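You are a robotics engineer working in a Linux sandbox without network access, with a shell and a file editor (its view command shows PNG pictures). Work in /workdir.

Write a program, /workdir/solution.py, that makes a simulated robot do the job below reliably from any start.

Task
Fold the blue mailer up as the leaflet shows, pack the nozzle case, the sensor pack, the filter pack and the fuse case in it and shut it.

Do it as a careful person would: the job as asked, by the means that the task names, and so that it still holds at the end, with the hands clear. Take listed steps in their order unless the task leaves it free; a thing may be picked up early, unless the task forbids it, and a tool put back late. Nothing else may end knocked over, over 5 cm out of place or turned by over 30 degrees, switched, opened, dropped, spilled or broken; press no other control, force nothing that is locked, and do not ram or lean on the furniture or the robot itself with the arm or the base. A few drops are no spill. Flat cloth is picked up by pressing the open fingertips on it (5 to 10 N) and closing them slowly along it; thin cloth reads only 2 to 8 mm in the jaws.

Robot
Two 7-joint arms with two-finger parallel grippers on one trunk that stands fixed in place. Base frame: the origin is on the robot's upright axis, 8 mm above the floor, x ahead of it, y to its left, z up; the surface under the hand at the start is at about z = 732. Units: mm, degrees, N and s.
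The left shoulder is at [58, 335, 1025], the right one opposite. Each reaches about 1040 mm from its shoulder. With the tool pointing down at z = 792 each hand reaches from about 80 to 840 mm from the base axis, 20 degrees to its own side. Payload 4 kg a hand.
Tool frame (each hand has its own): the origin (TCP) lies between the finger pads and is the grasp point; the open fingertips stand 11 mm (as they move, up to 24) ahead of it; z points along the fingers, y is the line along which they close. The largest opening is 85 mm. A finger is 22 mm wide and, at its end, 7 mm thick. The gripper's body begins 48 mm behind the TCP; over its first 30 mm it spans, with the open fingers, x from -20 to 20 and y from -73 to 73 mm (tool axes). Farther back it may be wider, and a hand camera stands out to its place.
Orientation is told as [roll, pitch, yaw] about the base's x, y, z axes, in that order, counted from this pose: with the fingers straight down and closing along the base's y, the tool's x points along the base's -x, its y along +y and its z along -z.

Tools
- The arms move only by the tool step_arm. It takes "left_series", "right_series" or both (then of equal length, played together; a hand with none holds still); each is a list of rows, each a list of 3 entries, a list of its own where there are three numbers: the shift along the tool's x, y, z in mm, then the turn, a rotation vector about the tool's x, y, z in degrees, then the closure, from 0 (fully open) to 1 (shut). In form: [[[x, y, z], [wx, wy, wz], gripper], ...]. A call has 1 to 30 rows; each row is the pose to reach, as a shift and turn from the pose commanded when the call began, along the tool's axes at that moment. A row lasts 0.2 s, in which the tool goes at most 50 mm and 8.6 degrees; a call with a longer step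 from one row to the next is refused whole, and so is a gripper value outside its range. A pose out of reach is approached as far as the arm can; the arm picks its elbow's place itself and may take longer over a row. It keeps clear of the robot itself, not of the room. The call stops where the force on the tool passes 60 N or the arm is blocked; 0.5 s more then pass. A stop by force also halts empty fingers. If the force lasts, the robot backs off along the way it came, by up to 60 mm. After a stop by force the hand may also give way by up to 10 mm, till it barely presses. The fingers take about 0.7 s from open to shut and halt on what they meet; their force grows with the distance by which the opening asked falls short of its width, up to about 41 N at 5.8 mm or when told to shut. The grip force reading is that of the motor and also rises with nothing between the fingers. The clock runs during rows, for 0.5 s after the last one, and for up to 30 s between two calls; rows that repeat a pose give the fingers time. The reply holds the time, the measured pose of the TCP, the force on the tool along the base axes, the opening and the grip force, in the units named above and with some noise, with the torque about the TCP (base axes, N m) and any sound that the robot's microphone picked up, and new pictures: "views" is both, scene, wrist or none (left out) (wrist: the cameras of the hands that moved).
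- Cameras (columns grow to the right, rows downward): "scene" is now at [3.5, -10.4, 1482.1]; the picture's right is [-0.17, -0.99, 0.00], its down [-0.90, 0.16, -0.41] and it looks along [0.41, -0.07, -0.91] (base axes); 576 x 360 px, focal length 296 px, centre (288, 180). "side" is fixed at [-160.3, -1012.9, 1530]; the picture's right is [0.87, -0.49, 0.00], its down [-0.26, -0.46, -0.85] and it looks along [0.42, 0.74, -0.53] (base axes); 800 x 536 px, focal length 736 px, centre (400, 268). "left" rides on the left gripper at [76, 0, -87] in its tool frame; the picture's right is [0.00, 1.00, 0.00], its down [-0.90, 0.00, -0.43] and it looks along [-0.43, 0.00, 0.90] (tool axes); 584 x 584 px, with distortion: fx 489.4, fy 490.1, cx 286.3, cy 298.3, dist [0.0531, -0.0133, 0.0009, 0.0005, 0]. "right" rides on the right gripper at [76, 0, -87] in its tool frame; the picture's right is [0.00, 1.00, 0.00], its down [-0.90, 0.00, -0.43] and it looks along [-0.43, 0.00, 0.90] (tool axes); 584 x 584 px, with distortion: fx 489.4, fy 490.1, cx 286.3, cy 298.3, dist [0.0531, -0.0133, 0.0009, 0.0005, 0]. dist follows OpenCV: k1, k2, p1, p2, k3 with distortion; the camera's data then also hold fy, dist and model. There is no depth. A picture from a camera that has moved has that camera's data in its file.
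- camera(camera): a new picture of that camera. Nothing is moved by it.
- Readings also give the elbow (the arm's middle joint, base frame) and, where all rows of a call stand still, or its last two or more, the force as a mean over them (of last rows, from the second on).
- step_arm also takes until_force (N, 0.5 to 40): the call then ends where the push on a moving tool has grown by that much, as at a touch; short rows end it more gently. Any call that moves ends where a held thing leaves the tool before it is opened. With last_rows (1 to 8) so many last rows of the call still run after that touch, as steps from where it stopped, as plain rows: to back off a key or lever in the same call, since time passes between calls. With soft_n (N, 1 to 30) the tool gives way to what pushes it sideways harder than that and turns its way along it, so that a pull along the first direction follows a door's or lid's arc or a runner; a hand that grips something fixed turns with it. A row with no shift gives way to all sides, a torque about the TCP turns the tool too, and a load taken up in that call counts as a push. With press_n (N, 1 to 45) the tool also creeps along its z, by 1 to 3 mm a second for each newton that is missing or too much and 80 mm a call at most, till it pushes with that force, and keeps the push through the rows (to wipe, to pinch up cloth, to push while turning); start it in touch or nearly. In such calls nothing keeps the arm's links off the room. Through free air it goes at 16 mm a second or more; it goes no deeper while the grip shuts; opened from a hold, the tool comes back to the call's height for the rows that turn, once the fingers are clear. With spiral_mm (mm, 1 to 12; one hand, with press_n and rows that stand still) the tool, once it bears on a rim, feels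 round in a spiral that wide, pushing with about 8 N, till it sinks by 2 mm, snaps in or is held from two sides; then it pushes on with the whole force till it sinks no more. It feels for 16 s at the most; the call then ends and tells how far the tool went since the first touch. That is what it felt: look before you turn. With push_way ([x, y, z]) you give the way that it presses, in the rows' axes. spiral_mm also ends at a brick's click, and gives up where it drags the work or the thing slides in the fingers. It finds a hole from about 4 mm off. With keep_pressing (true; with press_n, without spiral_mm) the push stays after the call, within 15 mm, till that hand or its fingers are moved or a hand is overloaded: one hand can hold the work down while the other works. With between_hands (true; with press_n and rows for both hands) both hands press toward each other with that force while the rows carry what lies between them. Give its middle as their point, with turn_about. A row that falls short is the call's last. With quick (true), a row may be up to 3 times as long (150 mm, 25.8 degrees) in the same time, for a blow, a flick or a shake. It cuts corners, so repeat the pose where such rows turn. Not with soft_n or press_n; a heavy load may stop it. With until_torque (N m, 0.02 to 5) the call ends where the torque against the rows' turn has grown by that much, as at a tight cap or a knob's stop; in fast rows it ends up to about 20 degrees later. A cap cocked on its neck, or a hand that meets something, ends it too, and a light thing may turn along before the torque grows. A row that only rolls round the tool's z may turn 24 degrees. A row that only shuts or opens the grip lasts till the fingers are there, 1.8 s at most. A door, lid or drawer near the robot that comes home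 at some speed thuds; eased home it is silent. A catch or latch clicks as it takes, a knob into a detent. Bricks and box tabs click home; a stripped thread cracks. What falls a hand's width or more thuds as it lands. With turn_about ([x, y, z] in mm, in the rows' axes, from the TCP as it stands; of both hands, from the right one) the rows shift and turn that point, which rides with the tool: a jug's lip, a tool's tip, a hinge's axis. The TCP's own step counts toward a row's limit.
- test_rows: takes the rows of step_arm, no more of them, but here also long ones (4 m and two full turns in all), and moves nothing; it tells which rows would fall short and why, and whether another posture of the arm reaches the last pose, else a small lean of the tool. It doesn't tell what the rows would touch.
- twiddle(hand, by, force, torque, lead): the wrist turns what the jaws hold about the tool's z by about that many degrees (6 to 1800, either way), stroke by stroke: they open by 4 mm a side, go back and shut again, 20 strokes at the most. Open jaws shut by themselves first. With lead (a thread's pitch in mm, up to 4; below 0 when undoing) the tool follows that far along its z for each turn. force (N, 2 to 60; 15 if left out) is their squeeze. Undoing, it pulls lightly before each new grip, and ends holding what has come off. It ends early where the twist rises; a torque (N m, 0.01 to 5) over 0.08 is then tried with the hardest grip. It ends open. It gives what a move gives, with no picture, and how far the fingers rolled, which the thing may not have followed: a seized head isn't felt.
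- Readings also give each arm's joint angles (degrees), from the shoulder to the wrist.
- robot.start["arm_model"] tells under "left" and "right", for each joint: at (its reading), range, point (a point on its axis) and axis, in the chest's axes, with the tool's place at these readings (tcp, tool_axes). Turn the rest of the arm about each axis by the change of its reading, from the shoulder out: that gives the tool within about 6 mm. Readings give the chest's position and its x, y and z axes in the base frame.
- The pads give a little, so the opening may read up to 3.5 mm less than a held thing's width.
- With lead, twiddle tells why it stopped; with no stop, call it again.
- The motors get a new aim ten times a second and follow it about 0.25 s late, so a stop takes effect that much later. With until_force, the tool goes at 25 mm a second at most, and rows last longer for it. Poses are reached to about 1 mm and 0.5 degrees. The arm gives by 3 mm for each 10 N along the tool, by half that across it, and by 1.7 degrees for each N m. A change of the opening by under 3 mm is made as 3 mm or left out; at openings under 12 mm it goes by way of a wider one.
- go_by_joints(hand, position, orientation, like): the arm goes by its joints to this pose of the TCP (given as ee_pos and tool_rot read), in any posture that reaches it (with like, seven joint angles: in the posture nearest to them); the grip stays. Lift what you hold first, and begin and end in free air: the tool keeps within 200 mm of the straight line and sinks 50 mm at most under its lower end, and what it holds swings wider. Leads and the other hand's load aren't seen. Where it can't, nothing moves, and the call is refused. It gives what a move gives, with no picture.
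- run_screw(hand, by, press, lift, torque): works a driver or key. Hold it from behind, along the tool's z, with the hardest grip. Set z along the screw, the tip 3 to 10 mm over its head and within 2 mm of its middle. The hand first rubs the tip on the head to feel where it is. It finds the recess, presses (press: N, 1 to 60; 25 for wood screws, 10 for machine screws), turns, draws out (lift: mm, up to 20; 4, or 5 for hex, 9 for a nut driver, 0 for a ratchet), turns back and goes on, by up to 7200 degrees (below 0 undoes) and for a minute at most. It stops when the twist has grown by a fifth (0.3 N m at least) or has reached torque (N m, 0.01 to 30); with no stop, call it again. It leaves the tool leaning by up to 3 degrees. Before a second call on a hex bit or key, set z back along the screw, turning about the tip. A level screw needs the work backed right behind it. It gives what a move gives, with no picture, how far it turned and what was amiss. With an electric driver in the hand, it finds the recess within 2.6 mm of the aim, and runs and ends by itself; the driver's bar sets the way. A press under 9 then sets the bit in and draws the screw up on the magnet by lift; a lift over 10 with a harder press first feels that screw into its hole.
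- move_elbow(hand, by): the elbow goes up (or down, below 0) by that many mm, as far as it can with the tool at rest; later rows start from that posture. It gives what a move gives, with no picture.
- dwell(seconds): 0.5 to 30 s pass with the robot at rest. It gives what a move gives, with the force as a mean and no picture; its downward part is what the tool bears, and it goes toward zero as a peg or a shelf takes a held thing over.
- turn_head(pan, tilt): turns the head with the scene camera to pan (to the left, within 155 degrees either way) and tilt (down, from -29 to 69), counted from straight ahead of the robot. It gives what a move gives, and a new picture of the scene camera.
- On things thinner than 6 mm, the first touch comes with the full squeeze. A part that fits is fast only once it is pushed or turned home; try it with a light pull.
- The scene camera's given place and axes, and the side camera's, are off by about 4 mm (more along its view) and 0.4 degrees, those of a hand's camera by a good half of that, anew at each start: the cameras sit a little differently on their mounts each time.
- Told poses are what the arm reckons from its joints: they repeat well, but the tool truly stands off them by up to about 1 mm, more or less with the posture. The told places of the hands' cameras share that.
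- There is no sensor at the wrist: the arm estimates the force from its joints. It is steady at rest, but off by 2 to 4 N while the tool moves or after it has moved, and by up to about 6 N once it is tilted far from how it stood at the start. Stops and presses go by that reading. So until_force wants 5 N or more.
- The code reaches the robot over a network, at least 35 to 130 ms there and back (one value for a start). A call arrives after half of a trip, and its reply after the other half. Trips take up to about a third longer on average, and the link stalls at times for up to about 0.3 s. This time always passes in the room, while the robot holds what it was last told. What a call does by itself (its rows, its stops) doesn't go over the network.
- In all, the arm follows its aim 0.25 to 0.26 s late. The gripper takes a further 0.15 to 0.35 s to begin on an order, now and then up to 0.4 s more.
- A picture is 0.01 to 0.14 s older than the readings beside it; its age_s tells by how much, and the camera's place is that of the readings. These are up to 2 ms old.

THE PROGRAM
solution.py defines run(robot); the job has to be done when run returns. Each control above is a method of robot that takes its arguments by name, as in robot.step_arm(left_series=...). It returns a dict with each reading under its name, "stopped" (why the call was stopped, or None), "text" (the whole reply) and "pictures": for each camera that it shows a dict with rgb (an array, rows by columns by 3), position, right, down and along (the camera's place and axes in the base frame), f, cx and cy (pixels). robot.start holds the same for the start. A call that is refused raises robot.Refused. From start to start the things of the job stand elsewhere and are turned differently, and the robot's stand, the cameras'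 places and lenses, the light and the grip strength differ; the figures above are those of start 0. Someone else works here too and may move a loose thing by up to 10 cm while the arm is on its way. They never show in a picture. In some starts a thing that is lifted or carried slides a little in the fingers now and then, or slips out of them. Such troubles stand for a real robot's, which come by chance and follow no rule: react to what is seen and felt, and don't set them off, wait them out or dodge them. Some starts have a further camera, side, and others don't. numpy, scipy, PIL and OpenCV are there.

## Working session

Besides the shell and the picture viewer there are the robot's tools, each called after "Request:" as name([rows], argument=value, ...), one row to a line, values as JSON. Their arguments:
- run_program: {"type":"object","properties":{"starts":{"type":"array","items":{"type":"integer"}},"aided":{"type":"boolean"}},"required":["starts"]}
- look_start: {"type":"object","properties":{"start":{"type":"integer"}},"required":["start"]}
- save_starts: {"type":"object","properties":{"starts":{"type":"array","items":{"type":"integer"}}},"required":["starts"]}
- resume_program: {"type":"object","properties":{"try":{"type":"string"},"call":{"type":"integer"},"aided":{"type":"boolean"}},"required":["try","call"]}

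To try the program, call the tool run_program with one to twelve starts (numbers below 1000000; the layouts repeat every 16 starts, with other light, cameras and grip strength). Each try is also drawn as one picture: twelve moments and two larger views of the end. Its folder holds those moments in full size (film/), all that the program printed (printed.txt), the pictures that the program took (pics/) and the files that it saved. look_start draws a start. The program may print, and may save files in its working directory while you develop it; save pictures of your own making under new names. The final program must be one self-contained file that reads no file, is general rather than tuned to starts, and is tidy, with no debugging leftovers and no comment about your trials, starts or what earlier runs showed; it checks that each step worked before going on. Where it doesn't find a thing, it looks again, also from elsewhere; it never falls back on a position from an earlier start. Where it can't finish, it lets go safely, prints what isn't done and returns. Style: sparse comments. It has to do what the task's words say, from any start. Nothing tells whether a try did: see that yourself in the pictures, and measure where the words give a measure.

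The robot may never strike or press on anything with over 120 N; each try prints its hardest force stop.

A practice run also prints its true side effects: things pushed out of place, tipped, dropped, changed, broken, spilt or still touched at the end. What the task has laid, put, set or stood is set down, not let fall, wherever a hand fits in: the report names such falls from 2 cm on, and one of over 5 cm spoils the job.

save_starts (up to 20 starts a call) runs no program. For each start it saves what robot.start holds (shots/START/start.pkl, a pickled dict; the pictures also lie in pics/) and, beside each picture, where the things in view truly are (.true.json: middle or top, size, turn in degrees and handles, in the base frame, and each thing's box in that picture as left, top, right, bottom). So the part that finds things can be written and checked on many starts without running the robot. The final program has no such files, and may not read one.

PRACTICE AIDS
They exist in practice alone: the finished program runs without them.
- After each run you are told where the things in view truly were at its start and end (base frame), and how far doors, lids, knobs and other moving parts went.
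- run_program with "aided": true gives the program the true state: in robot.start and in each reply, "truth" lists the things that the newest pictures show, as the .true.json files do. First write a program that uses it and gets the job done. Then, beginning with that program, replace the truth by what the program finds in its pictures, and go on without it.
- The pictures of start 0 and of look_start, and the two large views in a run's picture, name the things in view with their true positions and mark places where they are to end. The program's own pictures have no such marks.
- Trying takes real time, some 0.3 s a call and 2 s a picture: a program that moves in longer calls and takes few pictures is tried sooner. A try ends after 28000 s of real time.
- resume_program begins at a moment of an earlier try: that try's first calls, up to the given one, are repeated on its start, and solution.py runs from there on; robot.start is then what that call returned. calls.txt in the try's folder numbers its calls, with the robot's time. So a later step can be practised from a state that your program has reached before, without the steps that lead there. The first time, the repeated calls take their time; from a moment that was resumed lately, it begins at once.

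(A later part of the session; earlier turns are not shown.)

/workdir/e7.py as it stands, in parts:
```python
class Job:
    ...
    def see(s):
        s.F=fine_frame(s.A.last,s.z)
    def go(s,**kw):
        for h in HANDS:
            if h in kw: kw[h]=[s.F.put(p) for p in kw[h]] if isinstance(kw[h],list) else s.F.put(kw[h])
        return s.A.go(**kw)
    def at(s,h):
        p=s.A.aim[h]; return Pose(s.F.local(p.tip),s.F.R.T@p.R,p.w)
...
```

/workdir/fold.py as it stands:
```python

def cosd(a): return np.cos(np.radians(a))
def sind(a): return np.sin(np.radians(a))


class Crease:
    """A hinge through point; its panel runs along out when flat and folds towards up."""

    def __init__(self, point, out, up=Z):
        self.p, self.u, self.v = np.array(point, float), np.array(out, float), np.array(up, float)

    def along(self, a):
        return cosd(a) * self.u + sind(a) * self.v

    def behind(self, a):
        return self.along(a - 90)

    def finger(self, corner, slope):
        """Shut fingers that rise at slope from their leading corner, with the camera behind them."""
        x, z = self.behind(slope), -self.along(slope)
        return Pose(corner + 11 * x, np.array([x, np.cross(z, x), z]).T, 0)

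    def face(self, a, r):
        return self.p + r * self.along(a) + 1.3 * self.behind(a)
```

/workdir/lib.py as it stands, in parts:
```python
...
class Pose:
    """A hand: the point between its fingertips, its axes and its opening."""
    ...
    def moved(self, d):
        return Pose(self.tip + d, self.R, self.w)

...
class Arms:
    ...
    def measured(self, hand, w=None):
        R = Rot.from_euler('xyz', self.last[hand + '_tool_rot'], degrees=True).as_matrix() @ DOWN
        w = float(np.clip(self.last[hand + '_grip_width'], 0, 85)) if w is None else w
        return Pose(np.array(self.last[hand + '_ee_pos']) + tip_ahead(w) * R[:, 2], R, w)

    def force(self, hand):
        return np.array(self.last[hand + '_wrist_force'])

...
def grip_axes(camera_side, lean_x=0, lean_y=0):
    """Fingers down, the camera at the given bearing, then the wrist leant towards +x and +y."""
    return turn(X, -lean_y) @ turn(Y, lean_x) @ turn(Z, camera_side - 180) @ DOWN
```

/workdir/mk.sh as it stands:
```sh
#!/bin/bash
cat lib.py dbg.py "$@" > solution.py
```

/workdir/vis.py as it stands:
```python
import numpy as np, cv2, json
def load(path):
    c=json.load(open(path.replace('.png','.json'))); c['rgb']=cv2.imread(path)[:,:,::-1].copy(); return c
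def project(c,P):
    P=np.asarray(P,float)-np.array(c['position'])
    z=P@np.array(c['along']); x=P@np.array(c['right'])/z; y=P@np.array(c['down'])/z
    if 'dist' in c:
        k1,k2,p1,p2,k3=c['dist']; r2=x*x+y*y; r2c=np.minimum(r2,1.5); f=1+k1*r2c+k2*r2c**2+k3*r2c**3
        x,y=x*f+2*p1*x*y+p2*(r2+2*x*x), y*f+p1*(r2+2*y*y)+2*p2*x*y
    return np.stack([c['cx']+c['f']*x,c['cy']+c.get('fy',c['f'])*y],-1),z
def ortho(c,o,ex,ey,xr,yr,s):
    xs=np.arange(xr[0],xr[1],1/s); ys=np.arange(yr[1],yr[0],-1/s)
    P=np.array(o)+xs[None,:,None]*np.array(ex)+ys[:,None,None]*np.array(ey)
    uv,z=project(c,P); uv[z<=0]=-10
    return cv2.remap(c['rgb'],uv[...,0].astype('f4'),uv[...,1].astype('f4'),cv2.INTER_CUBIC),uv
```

```bash
cd /workdir && head -26 runs/050_start10/printed.txt | cut -c1-170; ls runs/050_start10/pics
```

```text
grip t=315 |l [-293.4, -45.5, 8.6] w35.9 F[1.2, -1.3, 2.7]  LbE=90 LiW=97 LoW=90 LWT=82 RbE=90 RiW=98 RoW=90 RWT=81 M[478.0, 14.0, 741.0] y-90 t0
down t=319 |l [-44.5, 4.4, 11.7] w35.9 F[1.0, -0.2, 1.9]  bW=90 fW=91 LbE=90 LiW=97 LoW=90 LWT=82 lid=-27 RiW=98 RWT=81 M[478.0, 15.0, 741.0] y-90 t0
grip t=327 |l [-289.3, 120.2, 7.2] w28.1 F[0.8, -1.5, -0.5]  LbE=90 LiW=97 Llidwg=-2 LoW=90 LWT=82 RbE=90 RiW=98 RoW=90 RWT=81 M[480.0, 19.0, 741.0] y-91 t0
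down t=332 |l [47.9, 4.3, 11.0] w28.1 F[-1.2, -0.4, 0.2]  bW=90 fW=91 LbE=90 LiW=97 LWT=82 lid=-28 RbE=90 RiW=98 RoW=90 RWT=81 M[476.0, -11.0, 741.0] y-104 t0
spread t=340 |l [4.6, 4.5, 12.1] w64.4 F[2.4, -1.6, 7.4]  bW=90 fW=91 LbE=90 LiW=97 LoW=90 LWT=83 lid=-28 RbE=90 RiW=98 RoW=90 M[477.0, -4.0, 741.0] y-103 t0
grip t=349 |r [243.6, -97.7, 8.7] w55.8 F[0.1, -0.1, 5.3]  fW=91 LiW=96 LoW=90 LWT=83 RbE=90 RiW=98 RoW=90 RWT=81 M[477.0, -4.0, 741.0] y-103 t0
down t=356 |r [3.2, 28.2, 18.1] w55.8 F[2.6, -1.8, 13.2]  bW=90 fW=91 LbE=90 LiW=96 LoW=90 LWT=83 lid=-28 RbE=90 RiW=98 RWT=81 M[477.0, -4.0, 741.0] y-103 t0
grip t=364 |r [365.9, 74.8, 7.6] w53.8 F[-0.5, 0.3, 1.0]  LbE=90 LiW=96 LoW=90 LWT=83 RbE=90 RiW=98 Rlidwg=-1 RoW=90 RWT=81 M[500.0, -28.0, 741.0] y-94 t0
down t=370 |r [1.7, -15.6, 18.5] w55.0 F[2.6, -4.3, 16.3]  bW=89 fW=89 LbE=90 LiW=96 LoW=90 LWT=83 lid=-28 RiW=98 RoW=90 RWT=81 M[493.0, -27.0, 741.0] y-92 t0
nozzle case [-30.  25.  11.] -2.0 [62.0, 36.0, 16.0]
sensor pack [82. 30. 11.] -169.0 [72.0, 28.0, 17.0]
filter pack [20. 44. 11.] -80.0 [56.0, 36.0, 16.0]
fuse case [  5. -15.  20.] -92.0 [54.0, 42.0, 16.0]
over [-28.5, 1.0, -0.3, -1.3] t=386 |l [-112.8, 133.3, 222.5] w53.0 F[1.2, -1.1, 0.8]  
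    >> left hand out of reach, approached as far as the arm can: row 11 (row 11: joint 6 at its end (1 is at the shoulder); short by 31.0 mm and 0.0 degrees)
gripped [-13.8, 1.0, -0.3, -1.3] t=389 |l [-44.6, 76.7, 153.3] w3.1 F[2.1, -0.2, -0.3]  
150 [-13.7, 1.4, -0.3, 155.4] t=396 |r [59.1, 45.9, 126.1] w0.0 F[0.1, -1.2, -0.8]  
let go [-23.7, 0.8, -0.3, 87.3] t=402 |l [-45.7, 120.8, 197.3] w55.0 F[1.7, -1.1, 0.2]  
    >> left hand out of reach, approached as far as the arm can: row 7 (row 7: joint 4, 6 at its end (1 is at the shoulder); short by 29.0 mm and 0.0 degrees)
 t=402  bW=91 LbE=90 LiW=96 LoW=90 LWT=83 lid=-24 Rlidwg=87 RWT=81 tk=1 M[493.0, -25.0, 741.0] y-92 t0
    >> left hand out of reach, approached as far as the arm can: row 7 (row 7: joint 4, 6 at its end (1 is at the shoulder); short by 29.0 mm and 0.0 degrees)
over [-23.7, 0.8, -0.3, 87.3] t=406 |r [44.7, 125.8, 227.1] w55.4 F[-0.2, -0.7, 0.2]  
gripped [-14.7, 1.8, -0.3, 87.3] t=409 |r [44.5, 76.3, 154.7] w3.1 F[0.2, -0.1, 1.8]  
150 [-15.1, 2.5, 157.3, 87.3] t=416 |l [-58.6, 45.6, 126.5] w0.0 F[-0.0, -2.7, 0.8]  
let go [-23.6, 1.5, 88.4, 87.3] t=422 |r [154.5, 125.9, 227.8] w55.4 F[-1.1, -0.4, 0.6]  
 t=422  LbE=90 LiW=96 Llidwg=88 LoW=90 LWT=83 lid=-24 RbE=90 Rlidwg=87 RWT=81 tk=2 M[488.0, -30.0, 741.0] y-92 t0
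200_scene.json
200_scene.png
```

View /workdir/runs/050_start10/film.png

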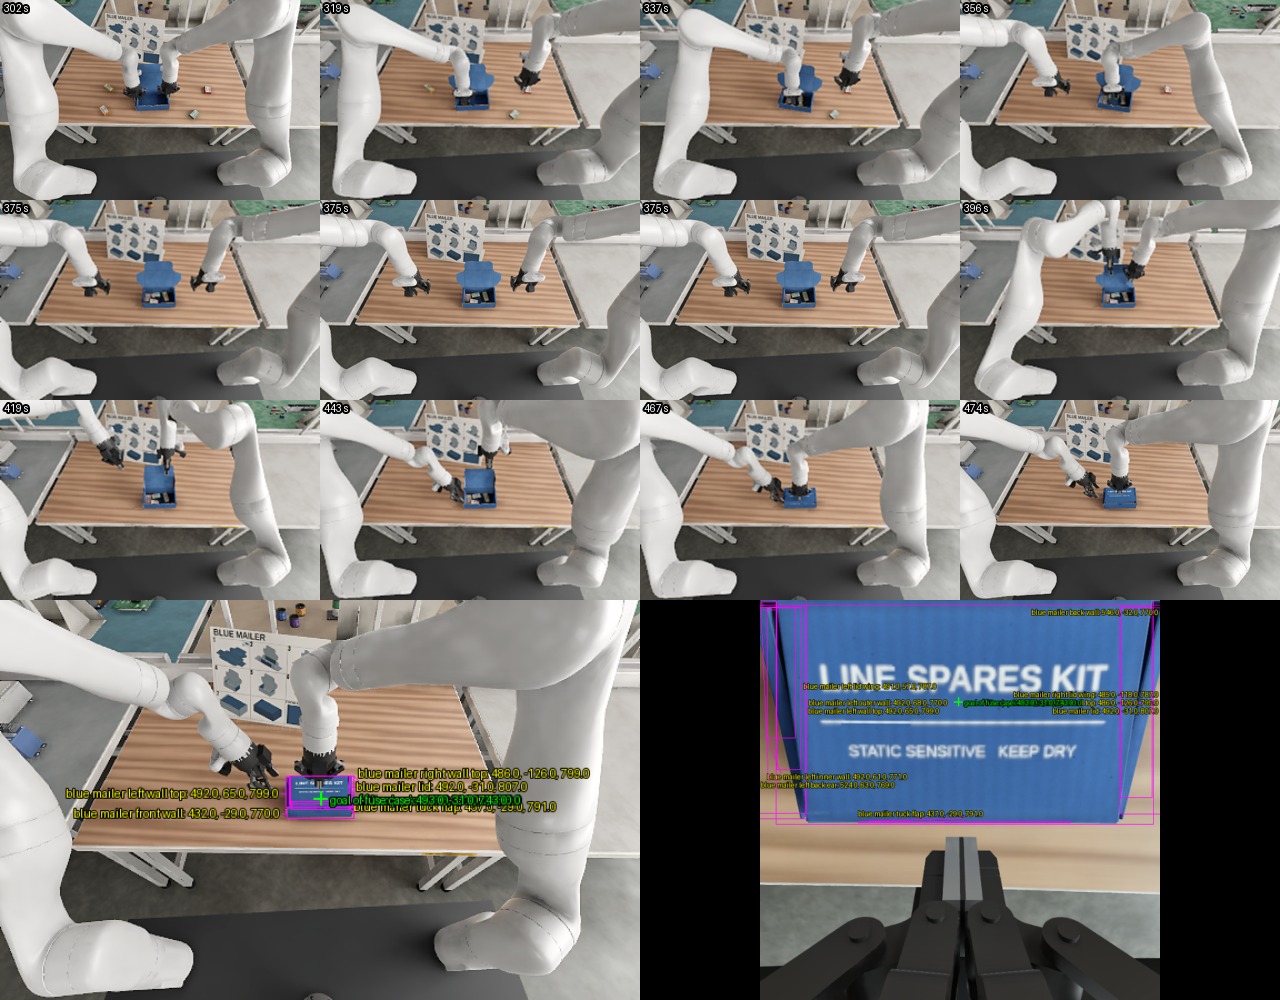

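```bash
cd /workdir
cp r.py r_lid.py; cat o16.py | head -30; python3 - <<'E'
import pickle,json,numpy as np
s=pickle.load(open('shots/10/start.pkl','rb'))
print([k for k in s]); 
for j in s['arm_model']['left']['joints'] if 'joints' in s['arm_model']['left'] else s['arm_model']['left'].items(): print(j)
print({k:(v if k!='rgb' else v.shape) for k,v in s['pictures']['scene'].items()})
t=json.load(open('shots/10/pics/000_scene.true.json')); print(type(t),list(t)[:5]); 
E
```

```text
from vis import *
import glob
ims=[]
for i in range(16):
    c=load(f'shots/{i}/pics/000_scene.png')
    T={}
    for f in glob.glob(f'shots/{i}/pics/*.true.json'):
        for t in json.load(open(f))['things']: T[t['name']]=t
    z=T['blue mailer']['foot_top_z'][0]
    im,_=ortho(c,[0,0,z],[0,-1,0],[1,0,0],(-700,700),(100,1050),0.3)
    im=np.ascontiguousarray(im[:,:,::-1])
    for x in range(200,1050,200):
        v=int((1050-x)*.3); cv2.line(im,(0,v),(420,v),(0,0,255),1); cv2.putText(im,str(x),(0,v-2),0,.35,(0,255,255))
    for y in range(-600,700,200):
        u=int((y+700)*.3); cv2.line(im,(u,0),(u,300),(0,0,255) if y else (255,255,255),1)
    cv2.putText(im,str(i),(380,20),0,.7,(0,255,255),2)
    ims.append(im)
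cv2.imwrite('v/o16.png',np.vstack([np.hstack(ims[i:i+4]) for i in range(0,16,4)]))
['stopped', 'text', 'clock', 'left_ee_pos', 'left_tool_rot', 'left_wrist_force', 'left_ft_torque', 'left_grip_width', 'left_grasp_force', 'left_joint angles', 'left_elbow', 'right_ee_pos', 'right_tool_rot', 'right_wrist_force', 'right_ft_torque', 'right_grip_width', 'right_grasp_force', 'right_joint angles', 'right_elbow', 'chest position', 'chest axes', 'head pan, tilt', 'pictures', 'arm_model']
('at', [-18.07, 27.98, -48.08, 87.46, 21.23, 74.07, 147.37])
('range', [[-175.0, 175.0], [-126.0, 126.0], [-175.0, 175.0], [2.0, 145.0], [-175.0, 175.0], [-117.0, 117.0], [-175.0, 175.0]])
('point', [[60.0, 330.0, -128.4], [58.3, 335.1, 0.0], [150.2, 371.8, 185.8], [241.4, 397.0, 373.8], [407.7, 283.9, 318.9], [493.5, 228.9, 289.9], [493.4, 228.6, 122.4]])
('axis', [[0.0, 0.0, -1.0], [-0.3101, 0.9507, 0.0], [0.446, 0.1455, 0.8831], [0.4175, 0.839, -0.3491], [0.8107, -0.5174, -0.274], [0.5378, 0.8431, -0.0009], [-0.0001, -0.0011, -1.0]])
('slides', [False, False, False, False, False, False, False])
('tcp', [493.3, 228.4, -19.6])
('tool_axes', [[-1.0, -0.0017, 0.0001], [-0.0017, 1.0, -0.0011], [-0.0001, -0.0011, -1.0]])
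{'position': array([  13.9,   -3.5, 1491.1]), 'right': array([-0.0502, -0.9987,  0.    ]), 'down': array([-0.8437,  0.0424, -0.5352]), 'along': array([ 0.5345, -0.0269, -0.8447]), 'f': 250.6, 'cx': 288.0, 'cy': 180.0, 'age_s': 0.036, 'rgb': (360, 576, 3)}
<class 'dict'> ['time_s', 'things']
```

```bash
cd /workdir && python3 - <<'E'
import cv2,numpy as np
ims=[cv2.imread('shots/%d/pics/000_scene.png'%i) for i in range(16)]
ims=[cv2.putText(cv2.resize(a,(432,270),interpolation=cv2.INTER_AREA),str(i),(5,20),0,.7,(0,255,255),2) for i,a in enumerate(ims)]
cv2.imwrite('v/a.png',np.vstack([np.hstack(ims[i:i+4]) for i in range(0,16,4)]))
E
```

```text
(no output)
```

View /workdir/v/a.png

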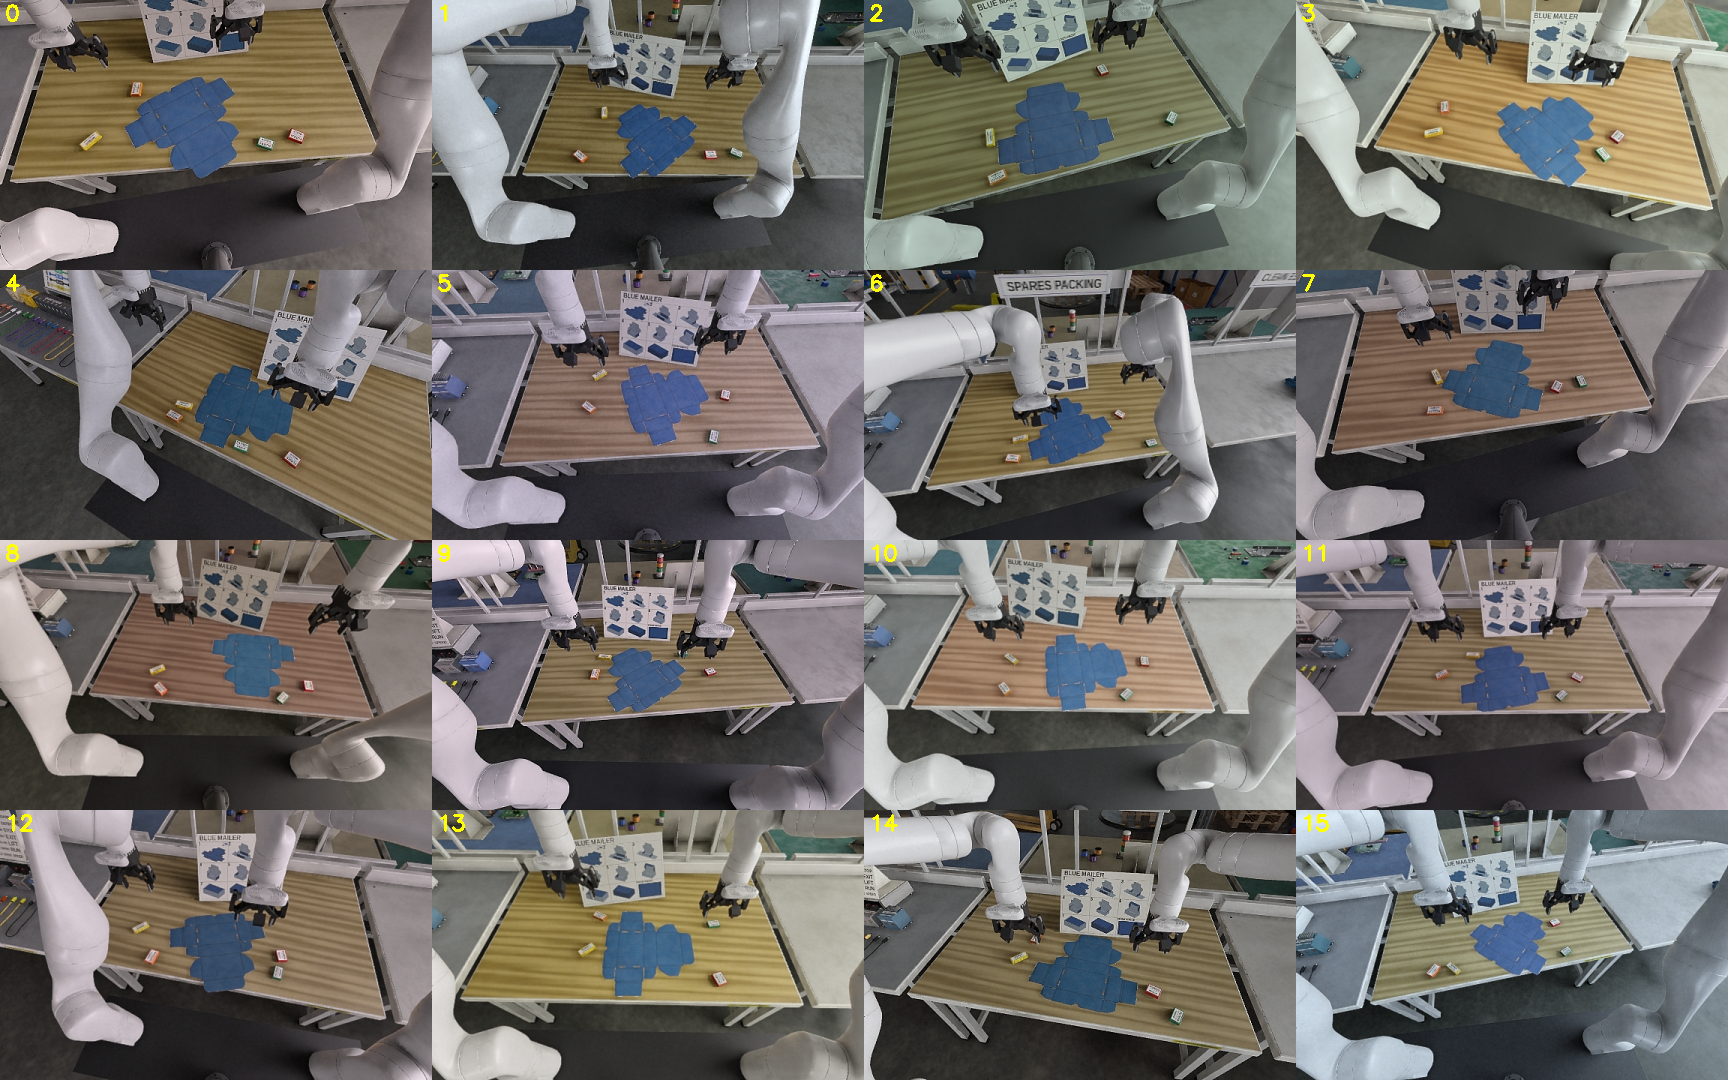

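```bash
cd /workdir && python3 - <<'E'
import json,glob,numpy as np,pickle
for i in range(16):
    T={}
    for f in glob.glob(f'shots/{i}/pics/*.true.json'):
        for t in json.load(open(f))['things']: T[t['name']]=t
    s=pickle.load(open(f'shots/{i}/start.pkl','rb'))
    m=T['blue mailer']
    print(i,[int(v) for v in m['centre']],'lid@%d'%((m['yaw']+90+180)%360-180),' '.join('%s%s'%(n[:2],[int(v) for v in T[n]['centre'][:2]]) for n in ('nozzle case','sensor pack','filter pack','fuse case') if n in T),'f%d'%s['pictures']['scene']['f'],np.round(s['pictures']['scene']['position']).astype(int).tolist(),[int(v) for v in s['left_ee_pos']],[int(v) for v in s['right_ee_pos']],'side' in s['pictures'])
E
```

```text
0 [467, 47, 733] lid@-158 no[592, 216] se[393, 386] fi[273, -236] fu[281, -355] f295 [4, -10, 1482] [521, 283, 970] [520, -156, 984] True
1 [376, -106, 743] lid@34 no[346, 289] se[596, 182] fi[285, -460] fu[288, -335] f220 [10, -7, 1488] [535, 93, 1001] [505, -359, 980] True
2 [360, 19, 739] lid@3 no[252, 238] se[412, 265] fi[374, -448] fu[668, -231] f285 [6, -11, 1484] [424, 176, 1079] [501, -209, 1022] True
3 [442, 14, 738] lid@-36 no[497, 453] se[363, 446] fi[439, -247] fu[536, -302] f276 [10, 17, 1489] [479, 253, 1071] [534, -101, 1015] True
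4 [511, 222, 735] lid@-84 no[335, 392] se[400, 384] fi[336, 89] fu[372, -98] f276 [8, 32, 1493] [506, 556, 1012] [375, -2, 1054] True
5 [493, -25, 734] lid@-74 no[458, 253] se[649, 223] fi[301, -286] fu[507, -384] f252 [12, -2, 1489] [426, 170, 1060] [489, -236, 1036] True
6 [467, -77, 749] lid@10 no[408, 214] se[508, 181] fi[337, -460] fu[543, -375] f222 [22, -18, 1502] [374, 36, 1051] [537, -395, 1007] True
7 [430, -36, 740] lid@-30 no[390, 212] se[555, 188] fi[361, -426] fu[363, -313] f258 [3, -16, 1483] [531, 115, 979] [489, -237, 1056] True
8 [613, -193, 745] lid@174 no[374, 267] se[479, 301] fi[330, -300] fu[393, -434] f230 [12, 0, 1489] [523, 146, 1020] [418, -347, 1085] True
9 [543, 7, 732] lid@36 no[592, 297] se[718, 265] fi[754, -191] fu[621, -326] f235 [19, 2, 1497] [479, 254, 1043] [433, -155, 1062] True
10 [538, 18, 741] lid@-85 no[432, 307] se[598, 303] fi[379, -230] fu[552, -352] f250 [14, -4, 1491] [493, 228, 1005] [499, -216, 1058] True
11 [450, -12, 733] lid@5 no[554, 310] se[669, 152] fi[373, -278] fu[466, -384] f232 [15, -7, 1493] [509, 190, 1029] [495, -225, 1016] True
12 [523, 98, 734] lid@-163 no[352, 352] se[491, 456] fi[368, -182] fu[450, -196] f260 [11, 12, 1490] [499, 380, 997] [374, -32, 1049] True
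13 [507, 91, 738] lid@-89 no[687, 251] se[491, 280] fi[645, -293] fu[362, -270] f271 [16, 2, 1493] [491, 231, 1057] [493, -226, 974] True
14 [544, 34, 748] lid@-11 no[778, 274] se[649, 326] fi[415, -312] fu[515, -245] f293 [25, 5, 1507] [497, 218, 1026] [512, -181, 996] True
15 [530, -27, 744] lid@-40 no[427, 334] se[428, 240] fi[462, -331] fu[665, -325] f226 [16, -8, 1494] [433, 154, 1066] [486, -242, 1023] True
```

```bash
cd /workdir && for r in 014_start11 015_start14 016_start14 016_start6 016_start27; do echo == $r; cut -c1-190 runs/$r/printed.txt | head -14; done; sed -n '/^def run/,$p' runs/016_start6/solution.py
```

```text
== 014_start11
press t=10 |l [-29.6, -62.5, 6.3] w85.0 F[-0.7, -1.6, 19.9]   M[450.0, -12.0, 733.0] y-85 t0
set 20.8
13.1
top 110: 20:21(14.3,5.1) 30:32(14.3,8.2) 40:44(11.2,10.6) 50:56(8.9,11.1) 60:71(0.3,2.0) 70:81(1.0,1.6) 80:91(0.8,1.4) 90:102(0.7,1.2) 100:109(0.3,1.0) 110:116(1.4,0.8) 100:108(-1.3,4.2) 90:
top 130: 50:51(10.2,15.9) 60:63(9.1,16.3) 70:75(6.8,21.9) 80:89(2.1,24.5) 90:102(-2.3,21.5) 100:107(-0.5,4.2) 110:116(-0.7,3.3) 120:124(0.3,2.1) 130:134(1.2,1.8) 120:125(-0.8,0.6) 110:116(-1
top 150: 50:50(10.3,15.6) 60:62(9.8,17.1) 70:74(6.2,21.9) 80:87(2.5,25.7) 90:101(-3.1,21.7) 100:107(0.1,3.8) 110:115(0.7,3.6) 120:125(0.2,3.1) 130:134(0.6,1.6) 140:144(0.3,2.2) 150:152(1.2,2
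top 170: 50:50(10.0,14.6) 60:62(7.9,15.7) 70:75(6.1,17.5) 80:87(2.3,24.1) 90:100(-2.4,20.4) 100:107(-0.9,3.8) 110:115(-0.7,3.9) 120:124(1.1,1.5) 130:133(0.7,1.2) 140:144(1.0,1.4) 150:154(1.0
== 015_start14
[480.          58.84487686 986.41631494] [-6.45009368e+01  7.93386154e-15  9.00000000e+01]
 47.3]
right_elbow: [279.9, -272.0, 1378.8]
left joints allow a turn about the tool's z of: [340.0, -130.0]
right joints allow a turn about the tool's z of: [290.0, -170.0]
chest position: [-0.0, 0.1, 1024.8]
chest axes: [[1.0, 0.0, 0.0], [0.0, 1.0, 0.0], [0.0, 0.0, 1.0]]
head pan, tilt: [3.8, 45.9]
== 016_start14
35.1->12.1  51.7->23.9  86.9->42.7  103.5->54.2  118.6->73.6
== 016_start6
0.0->0.0
== 016_start27
38.3->13.6  53.5->17.6  87.8->42.9  105.9->57.6  119.9->76.6
def run(robot):
    A=Arms(robot); F=true_frame(robot.start); P=lambda x,y,z,R,w=0:F.put(Pose([x,y,z],R,w))
    RL=grip_axes(0,-25,0); RR=grip_axes(90,3,0)
    w=60
    yv=RR[:,1]*np.sign(RR[0,1])
    def Q(x,z,w=60,y=-80): return F.put(Pose(vec(x,y,z)-yv*w/2,RR,w))
    def me(): return F.local(A.measured('right',w).tip)+yv*w/2
    A.go(left=P(-30,-62,150,RL,85),right=Q(153,150))
    A.sync('left','right')
    A.go(left=P(-30,-62,9,RL,85))
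    A.go(left=[P(-30,-62,9,RL,85)]*8,press_n=20,keep_pressing=True,push_way=(A.aim['left'].R.T@-Z).tolist())
    A.go(right=[Q(153,8)])
    A.go(speed=10,right=Q(153,-8),until_force=5); z0=me()[2]; s=''
    for x in np.arange(150,140,-1.):
        A.go(speed=5,right=[Q(x,z0-.3)]*2); m=me(); f=F.R.T@A.force('right')
        if f[0]>6.5 or m[2]-z0>1.2: break
    L=53
    def edge(a,sink=0):
        c=(148-x)+1; a=np.radians(a); return Q(95+(L-c+1)*np.cos(a),z0+(L-c+1)*np.sin(a)-sink)
    now=lambda:T(A.last).get('right front ear',{}).get('now',-99)
    A.go(speed=20,right=[edge(a) for a in range(4,41,4)]); n=now()
    A.go(right=[Q(155,35),Q(155,3)]); s='%.1f->%.1f'%(n,now())
    if now()<3: print(s); return
    def face(a,r=44):
        if a<=90: a=np.radians(a); return Q(95+53*np.cos(a)+1*np.sin(a),max(2,min(53*np.sin(a)-4-6*np.sin(a),43)))
        a=np.radians(a); return Q(95+r*np.cos(a)+1*np.sin(a),1+r*np.sin(a)-1*np.cos(a))
    for top in (60,90,120,145):
        A.go(speed=80,right=[face(a) for a in range(max(10,int(now())//5*5-10),top+1,5)]); n=now()
        A.go(speed=80,right=[face(a) for a in range(top,int(top*.7-25),-5)])
        s+='  %.1f->%.1f'%(n,now())
    print(s)
```

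```bash
cd /workdir && cat > r.py <<'E'
def run(robot):
    s=Job(robot); A=s.A; out=''
    pos=lambda:np.array(T(A.last)['blue mailer']['centre'],float)
    sg=1
    A.go(right=Pose([400,-480,1000],grip_axes(-90),85))
    for w,deep,speed,lean in ((0,2,60,0),(0,4,60,0),(0,9,60,0),(0,4,15,0),(60,4,60,0),(60,9,20,0),(85,4,60,0),(60,5,60,20),(60,2,20,0)):
        s.see(); c=s.F.at(0,30,3); p=Pose(c,grip_axes(90,0,lean),w)
        A.go(left=[p.moved(Z*20),p.moved(Z*8)]); f0=A.force('left')
        A.go(speed=20,left=p.moved(-Z*(deep-11*sind(lean)))); a=pos(); t0=A.measured('left',w).tip; f1=A.force('left')
        A.go(speed=speed,left=A.aim['left'].moved(Y*40*sg)); f=A.force('left')
        out+='w%d d%d v%d l%d: %.0f/%.0f N%.0f/%.0f T%.0f | '%(w,deep,speed,lean,abs((pos()-a)[1]),abs((A.measured('left',w).tip-t0)[1]),f1[2],f[2],abs(f[1]))
        A.go(left=A.aim['left'].moved(Z*25)); sg=-sg
    print(out)
E
./mk.sh fold.py e7.py r.py
```

```text
(no output)
```

Request:
run_program(starts=[0,6,10,14], aided=true)

```text
start 0: the program ran to its end; ended at 64 s after 39 calls; force stops 0; side effects: none; picture: runs/051_start0/film.png
truly, at the start (base frame, mm): blue mailer middle [467.0, 47.0, 733.0], turned 112.0 degrees; nozzle case middle [592.0, 216.0, 740.0], turned -11.0 degrees; blue mailer inside top [463.0, 45.0, 735.0], turned 112.0 degrees; sensor pack middle [393.0, 386.0, 740.0], turned 128.0 degrees; filter pack middle [273.0, -236.0, 740.0], turned 61.0 degrees; fuse case middle [281.0, -355.0, 740.0], turned 57.0 degrees; blue mailer left inner wall middle [540.0, -129.0, 733.0], turned to 0.0 degrees (shut 90.0, open 0.0); blue mailer right front ear middle [499.0, 190.0, 733.0], turned to -0.0 degrees (shut 90.0, open 0.0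); blue mailer left wall top middle [528.0, -100.0, 733.0], turned to 0.0 degrees (shut 90.0, open 0.0); blue mailer left outer wall middle [515.0, -70.0, 733.0], turned to -0.0 degrees (shut 90.0, open 0.0); blue mailer left back ear middle [435.0, -96.0, 733.0], turned to 0.0 degrees (shut 90.0, open 0.0); blue mailer right inner wall middle [394.0, 223.0, 733.0], turned to 0.0 degrees (shut 90.0, open 0.0); blue mailer right wall top middle [406.0, 194.0, 733.0], turned to 0.0 degrees (shut 90.0, open 0.0); blue mailer right outer wall middle [418.0, 164.0, 733.0], turned to -0.0 degrees (shut 90.0, open 0.0); blue mailer left front ear middle [590.0, -32.0, 733.0], turned to -0.0 degrees (shut 90.0, open 0.0); blue mailer left lid wing middle [352.0, -117.0, 733.0], turned to 0.0 degrees (shut 90.0, open 0.0)
truly, at the end (base frame, mm): blue mailer middle [479.0, 60.0, 734.0], turned 112.0 degrees; nozzle case middle [592.0, 216.0, 740.0], turned -11.0 degrees; blue mailer inside top [475.0, 59.0, 735.0], turned 112.0 degrees; sensor pack middle [393.0, 386.0, 740.0], turned 128.0 degrees; filter pack middle [273.0, -236.0, 740.0], turned 61.0 degrees; fuse case middle [281.0, -355.0, 740.0], turned 57.0 degrees; blue mailer back wall middle [400.0, 28.0, 733.0], turned to 0.0 degrees (shut 90.0, open 0.0); blue mailer front wall middle [557.0, 92.0, 734.0], turned to 0.0 degrees (shut 90.0, open 0.0); blue mailer right outer wall middle [431.0, 178.0, 734.0], turned to 0.0 degrees (shut 90.0, open 0.0); blue mailer right back ear middle [356.0, 140.0, 734.0], turned to 0.0 degrees (shut 90.0, open 0.0); blue mailer left outer wall middle [527.0, -58.0, 734.0], turned to 0.0 degrees (shut 90.0, open 0.0); blue mailer left back ear middle [446.0, -82.0, 734.0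], turned to 0.0 degrees (shut 90.0, open 0.0); blue mailer lid middle [323.0, -3.0, 734.0], turned to 0.0 degrees (shut 90.0, open 0.0); blue mailer right wall top middle [419.0, 207.0, 734.0], turned to -0.0 degrees (shut 90.0, open 0.0); blue mailer right front ear middle [511.0, 203.0, 734.0], turned to 0.0 degrees (shut 90.0, open 0.0); blue mailer left front ear middle [601.0, -19.0, 734.0], turned to 0.0 degrees (shut 90.0, open 0.0)
truly, parts that move: blue mailer left inner wall turns from 90 (shut) to 0 (open) degrees: 0 at the start, 0 to 0 on the way, 0 at the end; blue mailer right front ear turns from 90 (shut) to 0 (open) degrees: -0 at the start, -0 to -0 on the way, 0 at the end; blue mailer left wall top turns from 90 (shut) to 0 (open) degrees: 0 at the start, 0 to 0 on the way, 0 at the end; blue mailer left outer wall turns from 90 (shut) to 0 (open) degrees: -0 at the start, -0 to -0 on the way, 0 at the end; blue mailer left back ear turns from 90 (shut) to 0 (open) degrees: 0 at the start, 0 to 0 on the way, 0 at the end; blue mailer right inner wall turns from 90 (shut) to 0 (open) degrees: 0 at the start, 0 to 0 on the way, 0 at the end; blue mailer right wall top turns from 90 (shut) to 0 (open) degrees: 0 at the start, 0 to 0 on the way, -0 at the end; blue mailer right outer wall turns from 90 (shut) to 0 (open) degrees: -0 at the start, -0 to -0 on the way, 0 at the end
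w0 d2 v60 l0: 25/38 N2/5 T3 | w0 d4 v60 l0: 30/38 N6/8 T3 | w0 d9 v60 l0: 29/34 N16/15 T5 | w0 d4 v15 l0: 31/38 N7/6 T2 | w60 d4 v60 l0: 24/38 N7/5 T2 | w60 d9 v20 l0: 33/39 N17/1 T0 | w85 d4 v60 l0: 31/38 N7/6 T3 | w60 d5 v60 l20: 34/38 N10/9 T4 | w60 d2 v20 l0: 29/38 N5/5 T2 |

start 6: the program ran to its end; ended at 57 s after 38 calls; force stops 0; side effects: none; picture: runs/051_start6/film.png
truly, at the start (base frame, mm): blue mailer middle [467.0, -77.0, 749.0], turned -80.0 degrees; nozzle case middle [408.0, 214.0, 755.0], turned 73.0 degrees; blue mailer inside top [471.0, -76.0, 750.0], turned -80.0 degrees; sensor pack middle [508.0, 181.0, 756.0], turned 95.0 degrees; filter pack middle [337.0, -460.0, 755.0], turned -88.0 degrees; fuse case middle [543.0, -375.0, 755.0], turned -143.0 degrees; blue mailer right inner wall middle [501.0, -264.0, 749.0], turned to 0.0 degrees (shut 90.0, open 0.0); blue mailer left front ear middle [364.0, 27.0, 749.0], turned to -0.0 degrees (shut 90.0, open 0.0); blue mailer right wall top middle [495.0, -233.0, 749.0], turned to 0.0 degrees (shut 90.0, open 0.0); blue mailer left outer wall middle [445.0, 48.0, 749.0], turned to -0.0 degrees (shut 90.0, open 0.0); blue mailer left wall top middle [440.0, 80.0, 749.0], turned to 0.0 degrees (shut 90.0, open 0.0); blue mailer left inner wall middle [434.0, 111.0, 749.0], turned to 0.0 degrees (shut 90.0, open 0.0); blue mailer right outer wall middle [490.0, -202.0, 749.0], turned to -0.0 degrees (shut 90.0, open 0.0); blue mailer front wall middle [384.0, -91.0, 749.0], turned to 0.0 degrees (shut 90.0, open 0.0); blue mailer right back ear middle [571.0, -180.0, 749.0], turned to 0.0 degrees (shut 90.0, open 0.0); blue mailer left back ear middle [529.0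, 56.0, 749.0], turned to 0.0 degrees (shut 90.0, open 0.0)
truly, at the end (base frame, mm): blue mailer middle [474.0, -61.0, 749.0], turned -82.0 degrees; nozzle case middle [408.0, 214.0, 755.0], turned 73.0 degrees; blue mailer inside top [478.0, -60.0, 750.0], turned -82.0 degrees; sensor pack middle [508.0, 181.0, 756.0], turned 95.0 degrees; filter pack middle [337.0, -460.0, 755.0], turned -88.0 degrees; fuse case middle [543.0, -375.0, 755.0], turned -143.0 degrees; blue mailer back wall middle [558.0, -48.0, 749.0], turned to 0.0 degrees (shut 90.0, open 0.0); blue mailer front wall middle [390.0, -73.0, 749.0], turned to 0.0 degrees (shut 90.0, open 0.0); blue mailer left outer wall middle [456.0, 65.0, 749.0], turned to 0.0 degrees (shut 90.0, open 0.0); blue mailer left back ear middle [540.0, 70.0, 749.0], turned to 0.0 degrees (shut 90.0, open 0.0); blue mailer lid middle [641.0, -36.0, 749.0], turned to 0.0 degrees (shut 90.0, open 0.0); blue mailer right back ear middle [574.0, -167.0, 749.0], turned to 0.1 degrees (shut 90.0, open 0.0); blue mailer right outer wall middle [493.0, -186.0, 749.0], turned to 0.0 degrees (shut 90.0, open 0.0); blue mailer left wall top middle [451.0, 97.0, 749.0], turned to -0.0 degrees (shut 90.0, open 0.0); blue mailer left front ear middle [374.0, 46.0, 749.0], turned to 0.0 degrees (shut 90.0, open 0.0); blue mailer left lid wing middle [626.0, 71.0, 749.0], turned to 0.0 degrees (shut 90.0, open 0.0)
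truly, parts that move: blue mailer right inner wall turns from 90 (shut) to 0 (open) degrees: 0 at the start, 0 to 0 on the way, 0 at the end; blue mailer left front ear turns from 90 (shut) to 0 (open) degrees: -0 at the start, -0 to -0 on the way, 0 at the end; blue mailer right wall top turns from 90 (shut) to 0 (open) degrees: 0 at the start, 0 to 0 on the way, 0 at the end; blue mailer left outer wall turns from 90 (shut) to 0 (open) degrees: -0 at the start, -0 to -0 on the way, 0 at the end; blue mailer left wall top turns from 90 (shut) to 0 (open) degrees: 0 at the start, 0 to 0 on the way, -0 at the end; blue mailer left inner wall turns from 90 (shut) to 0 (open) degrees: 0 at the start, 0 to 0 on the way, 0 at the end; blue mailer right outer wall turns from 90 (shut) to 0 (open) degrees: -0 at the start, -0 to -0 on the way, 0 at the end; blue mailer front wall turns from 90 (shut) to 0 (open) degrees: 0 at the start, 0 to 0 on the way, 0 at the end
w0 d2 v60 l0: 18/40 N6/6 T5 | w0 d4 v60 l0: 26/38 N7/3 T1 | w0 d9 v60 l0: 27/33 N17/12 T7 | w0 d4 v15 l0: 30/38 N7/8 T2 | w60 d4 v60 l0: 30/37 N8/6 T6 | w60 d9 v20 l0: 33/37 N16/13 T7 | w85 d4 v60 l0: 30/38 N8/4 T5 | w60 d5 v60 l20: 33/39 N9/8 T4 | w60 d2 v20 l0: 30/38 N4/5 T6 |

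start 10: the program ran to its end; ended at 64 s after 39 calls; force stops 0; side effects: none; picture: runs/051_start10/film.png
truly, at the start (base frame, mm): blue mailer middle [538.0, 18.0, 741.0], turned -175.0 degrees; nozzle case middle [432.0, 307.0, 748.0], turned 39.0 degrees; blue mailer inside top [538.0, 14.0, 743.0], turned -175.0 degrees; sensor pack middle [598.0, 303.0, 748.0], turned -131.0 degrees; filter pack middle [379.0, -230.0, 748.0], turned 130.0 degrees; fuse case middle [552.0, -352.0, 748.0], turned 171.0 degrees; blue mailer front wall middle [531.0, 102.0, 741.0], turned to 0.0 degrees (shut 90.0, open 0.0); blue mailer right front ear middle [412.0, 92.0, 741.0], turned to -0.0 degrees (shut 90.0, open 0.0); blue mailer tuck flap middle [557.0, -229.0, 741.0], turned to -0.0 degrees (shut 90.0, open 0.0); blue mailer right lid wing middle [444.0, -159.0, 741.0], turned to 0.0 degrees (shut 90.0, open 0.0); blue mailer lid middle [551.0, -150.0, 741.0], turned to -0.0 degrees (shut 90.0, open 0.0); blue mailer left front ear middle [651.0, 111.0, 741.0], turned to -0.0 degrees (shut 90.0, open 0.0); blue mailer back wall middle [545.0, -67.0, 741.0], turned to -0.0 degrees (shut 90.0, open 0.0); blue mailer right outer wall middle [411.0, 8.0, 741.0], turned to -0.0 degrees (shut 90.0, open 0.0); blue mailer right back ear middle [425.0, -75.0, 741.0], turned to 0.0 degrees (shut 90.0, open 0.0); blue mailer left lid wing middle [659.0, -142.0, 741.0], turned to 0.0 degrees (shut 90.0, open 0.0)
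truly, at the end (base frame, mm): blue mailer middle [545.0, 14.0, 741.0], turned -176.0 degrees; nozzle case middle [432.0, 307.0, 748.0], turned 39.0 degrees; blue mailer inside top [545.0, 10.0, 743.0], turned -176.0 degrees; sensor pack middle [598.0, 303.0, 748.0], turned -131.0 degrees; filter pack middle [379.0, -230.0, 748.0], turned 130.0 degrees; fuse case middle [552.0, -352.0, 748.0], turned 171.0 degrees; blue mailer back wall middle [551.0, -70.0, 741.0], turned to -0.0 degrees (shut 90.0, open 0.0); blue mailer front wall middle [538.0, 99.0, 741.0], turned to 0.0 degrees (shut 90.0, open 0.0); blue mailer left outer wall middle [671.0, 24.0, 741.0], turned to 0.0 degrees (shut 90.0, open 0.0); blue mailer right outer wall middle [418.0, 5.0, 741.0], turned to 0.0 degrees (shut 90.0, open 0.0); blue mailer left back ear middle [670.0, -60.0, 741.0], turned to 0.0 degrees (shut 90.0, open 0.0); blue mailer right back ear middle [431.0, -78.0, 741.0], turned to 0.1 degrees (shut 90.0, open 0.0); blue mailer left front ear middle [658.0, 107.0, 741.0], turned to 0.0 degrees (shut 90.0, open 0.0); blue mailer lid middle [557.0, -154.0, 741.0], turned to 0.0 degrees (shut 90.0, open 0.0); blue mailer right front ear middle [419.0, 89.0, 741.0], turned to 0.0 degrees (shut 90.0, open 0.0); blue mailer left wall top middle [703.0, 26.0, 741.0], turned to 0.0 degrees (shut 90.0, open 0.0)
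truly, parts that move: blue mailer front wall turns from 90 (shut) to 0 (open) degrees: 0 at the start, 0 to 0 on the way, 0 at the end; blue mailer right front ear turns from 90 (shut) to 0 (open) degrees: -0 at the start, -0 to -0 on the way, 0 at the end; blue mailer tuck flap turns from 90 (shut) to 0 (open) degrees: -0 at the start, -0 to -0 on the way, -0 at the end; blue mailer right lid wing turns from 90 (shut) to 0 (open) degrees: 0 at the start, 0 to 0 on the way, 0 at the end; blue mailer lid turns from 90 (shut) to 0 (open) degrees: -0 at the start, -0 to -0 on the way, 0 at the end; blue mailer left front ear turns from 90 (shut) to 0 (open) degrees: -0 at the start, -0 to -0 on the way, 0 at the end; blue mailer back wall turns from 90 (shut) to 0 (open) degrees: -0 at the start, -0 to -0 on the way, -0 at the end; blue mailer right outer wall turns from 90 (shut) to 0 (open) degrees: -0 at the start, -0 to -0 on the way, 0 at the end
w0 d2 v60 l0: 14/40 N5/1 T2 | w0 d4 v60 l0: 27/39 N6/4 T2 | w0 d9 v60 l0: 28/34 N13/11 T5 | w0 d4 v15 l0: 29/39 N6/5 T3 | w60 d4 v60 l0: 27/38 N5/5 T3 | w60 d9 v20 l0: 35/37 N12/11 T5 | w85 d4 v60 l0: 27/38 N6/2 T3 | w60 d5 v60 l20: 31/39 N6/7 T2 | w60 d2 v20 l0: 23/40 N2/5 T2 |

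start 14: the program ran to its end; ended at 66 s after 39 calls; force stops 0; side effects: none; picture: runs/051_start14/film.png
truly, at the start (base frame, mm): blue mailer middle [544.0, 34.0, 748.0], turned -101.0 degrees; nozzle case middle [778.0, 274.0, 754.0], turned -15.0 degrees; blue mailer inside top [548.0, 34.0, 749.0], turned -101.0 degrees; sensor pack middle [649.0, 326.0, 755.0], turned -52.0 degrees; filter pack middle [415.0, -312.0, 754.0], turned 150.0 degrees; fuse case middle [515.0, -245.0, 754.0], turned -119.0 degrees; blue mailer right inner wall middle [509.0, -152.0, 748.0], turned to 0.0 degrees (shut 90.0, open 0.0); blue mailer right wall top middle [514.0, -122.0, 748.0], turned to 0.0 degrees (shut 90.0, open 0.0); blue mailer right outer wall middle [520.0, -90.0, 748.0], turned to -0.0 degrees (shut 90.0, open 0.0); blue mailer right back ear middle [604.0, -99.0, 748.0], turned to 0.0 degrees (shut 90.0, open 0.0); blue mailer left front ear middle [485.0, 168.0, 748.0], turned to -0.0 degrees (shut 90.0, open 0.0); blue mailer right front ear middle [440.0, -68.0, 748.0], turned to -0.0 degrees (shut 90.0, open 0.0); blue mailer left wall top middle [574.0, 190.0, 748.0], turned to 0.0 degrees (shut 90.0, open 0.0); blue mailer left inner wall middle [580.0, 221.0, 748.0], turned to 0.0 degrees (shut 90.0, open 0.0); blue mailer left outer wall middle [568.0, 159.0, 748.0], turned to -0.0 degrees (shut 90.0, open 0.0); blue mailer right lid wing middle [690.0, -103.0, 748.0], turned to 0.0 degrees (shut 90.0, open 0.0)
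truly, at the end (base frame, mm): blue mailer middle [551.0, 55.0, 748.0], turned -99.0 degrees; nozzle case middle [778.0, 274.0, 754.0], turned -15.0 degrees; blue mailer inside top [555.0, 54.0, 750.0], turned -99.0 degrees; sensor pack middle [649.0, 326.0, 755.0], turned -52.0 degrees; filter pack middle [415.0, -312.0, 754.0], turned 150.0 degrees; fuse case middle [515.0, -245.0, 754.0], turned -119.0 degrees; blue mailer back wall middle [635.0, 41.0, 748.0], turned to -0.0 degrees (shut 90.0, open 0.0); blue mailer front wall middle [467.0, 69.0, 748.0], turned to 0.0 degrees (shut 90.0, open 0.0); blue mailer left outer wall middle [571.0, 180.0, 748.0], turned to 0.0 degrees (shut 90.0, open 0.0); blue mailer left back ear middle [653.0, 160.0, 748.0], turned to 0.0 degrees (shut 90.0, open 0.0); blue mailer lid middle [717.0, 28.0, 748.0], turned to 0.0 degrees (shut 90.0, open 0.0); blue mailer right back ear middle [614.0, -77.0, 748.0], turned to 0.0 degrees (shut 90.0, open 0.0); blue mailer right outer wall middle [530.0, -71.0, 748.0], turned to 0.0 degrees (shut 90.0, open 0.0); blue mailer left wall top middle [576.0, 212.0, 748.0], turned to 0.0 degrees (shut 90.0, open 0.0); blue mailer left front ear middle [487.0, 187.0, 748.0], turned to 0.0 degrees (shut 90.0, open 0.0); blue mailer left lid wing middle [735.0, 134.0, 748.0], turned to 0.0 degrees (shut 90.0, open 0.0)
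truly, parts that move: blue mailer right inner wall turns from 90 (shut) to 0 (open) degrees: 0 at the start, 0 to 0 on the way, 0 at the end; blue mailer right wall top turns from 90 (shut) to 0 (open) degrees: 0 at the start, 0 to 0 on the way, -0 at the end; blue mailer right outer wall turns from 90 (shut) to 0 (open) degrees: -0 at the start, -0 to -0 on the way, 0 at the end; blue mailer right back ear turns from 90 (shut) to 0 (open) degrees: 0 at the start, 0 to 0 on the way, 0 at the end; blue mailer left front ear turns from 90 (shut) to 0 (open) degrees: -0 at the start, -0 to -0 on the way, 0 at the end; blue mailer right front ear turns from 90 (shut) to 0 (open) degrees: -0 at the start, -0 to -0 on the way, 0 at the end; blue mailer left wall top turns from 90 (shut) to 0 (open) degrees: 0 at the start, 0 to 0 on the way, 0 at the end; blue mailer left inner wall turns from 90 (shut) to 0 (open) degrees: 0 at the start, 0 to 0 on the way, 0 at the end
w0 d2 v60 l0: 23/38 N4/4 T3 | w0 d4 v60 l0: 29/37 N8/9 T4 | w0 d9 v60 l0: 28/34 N15/14 T6 | w0 d4 v15 l0: 31/39 N6/9 T2 | w60 d4 v60 l0: 30/37 N6/5 T2 | w60 d9 v20 l0: 33/37 N14/10 T4 | w85 d4 v60 l0: 30/37 N6/6 T3 | w60 d5 v60 l20: 32/37 N10/9 T3 | w60 d2 v20 l0: 33/38 N1/3 T4 |
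```

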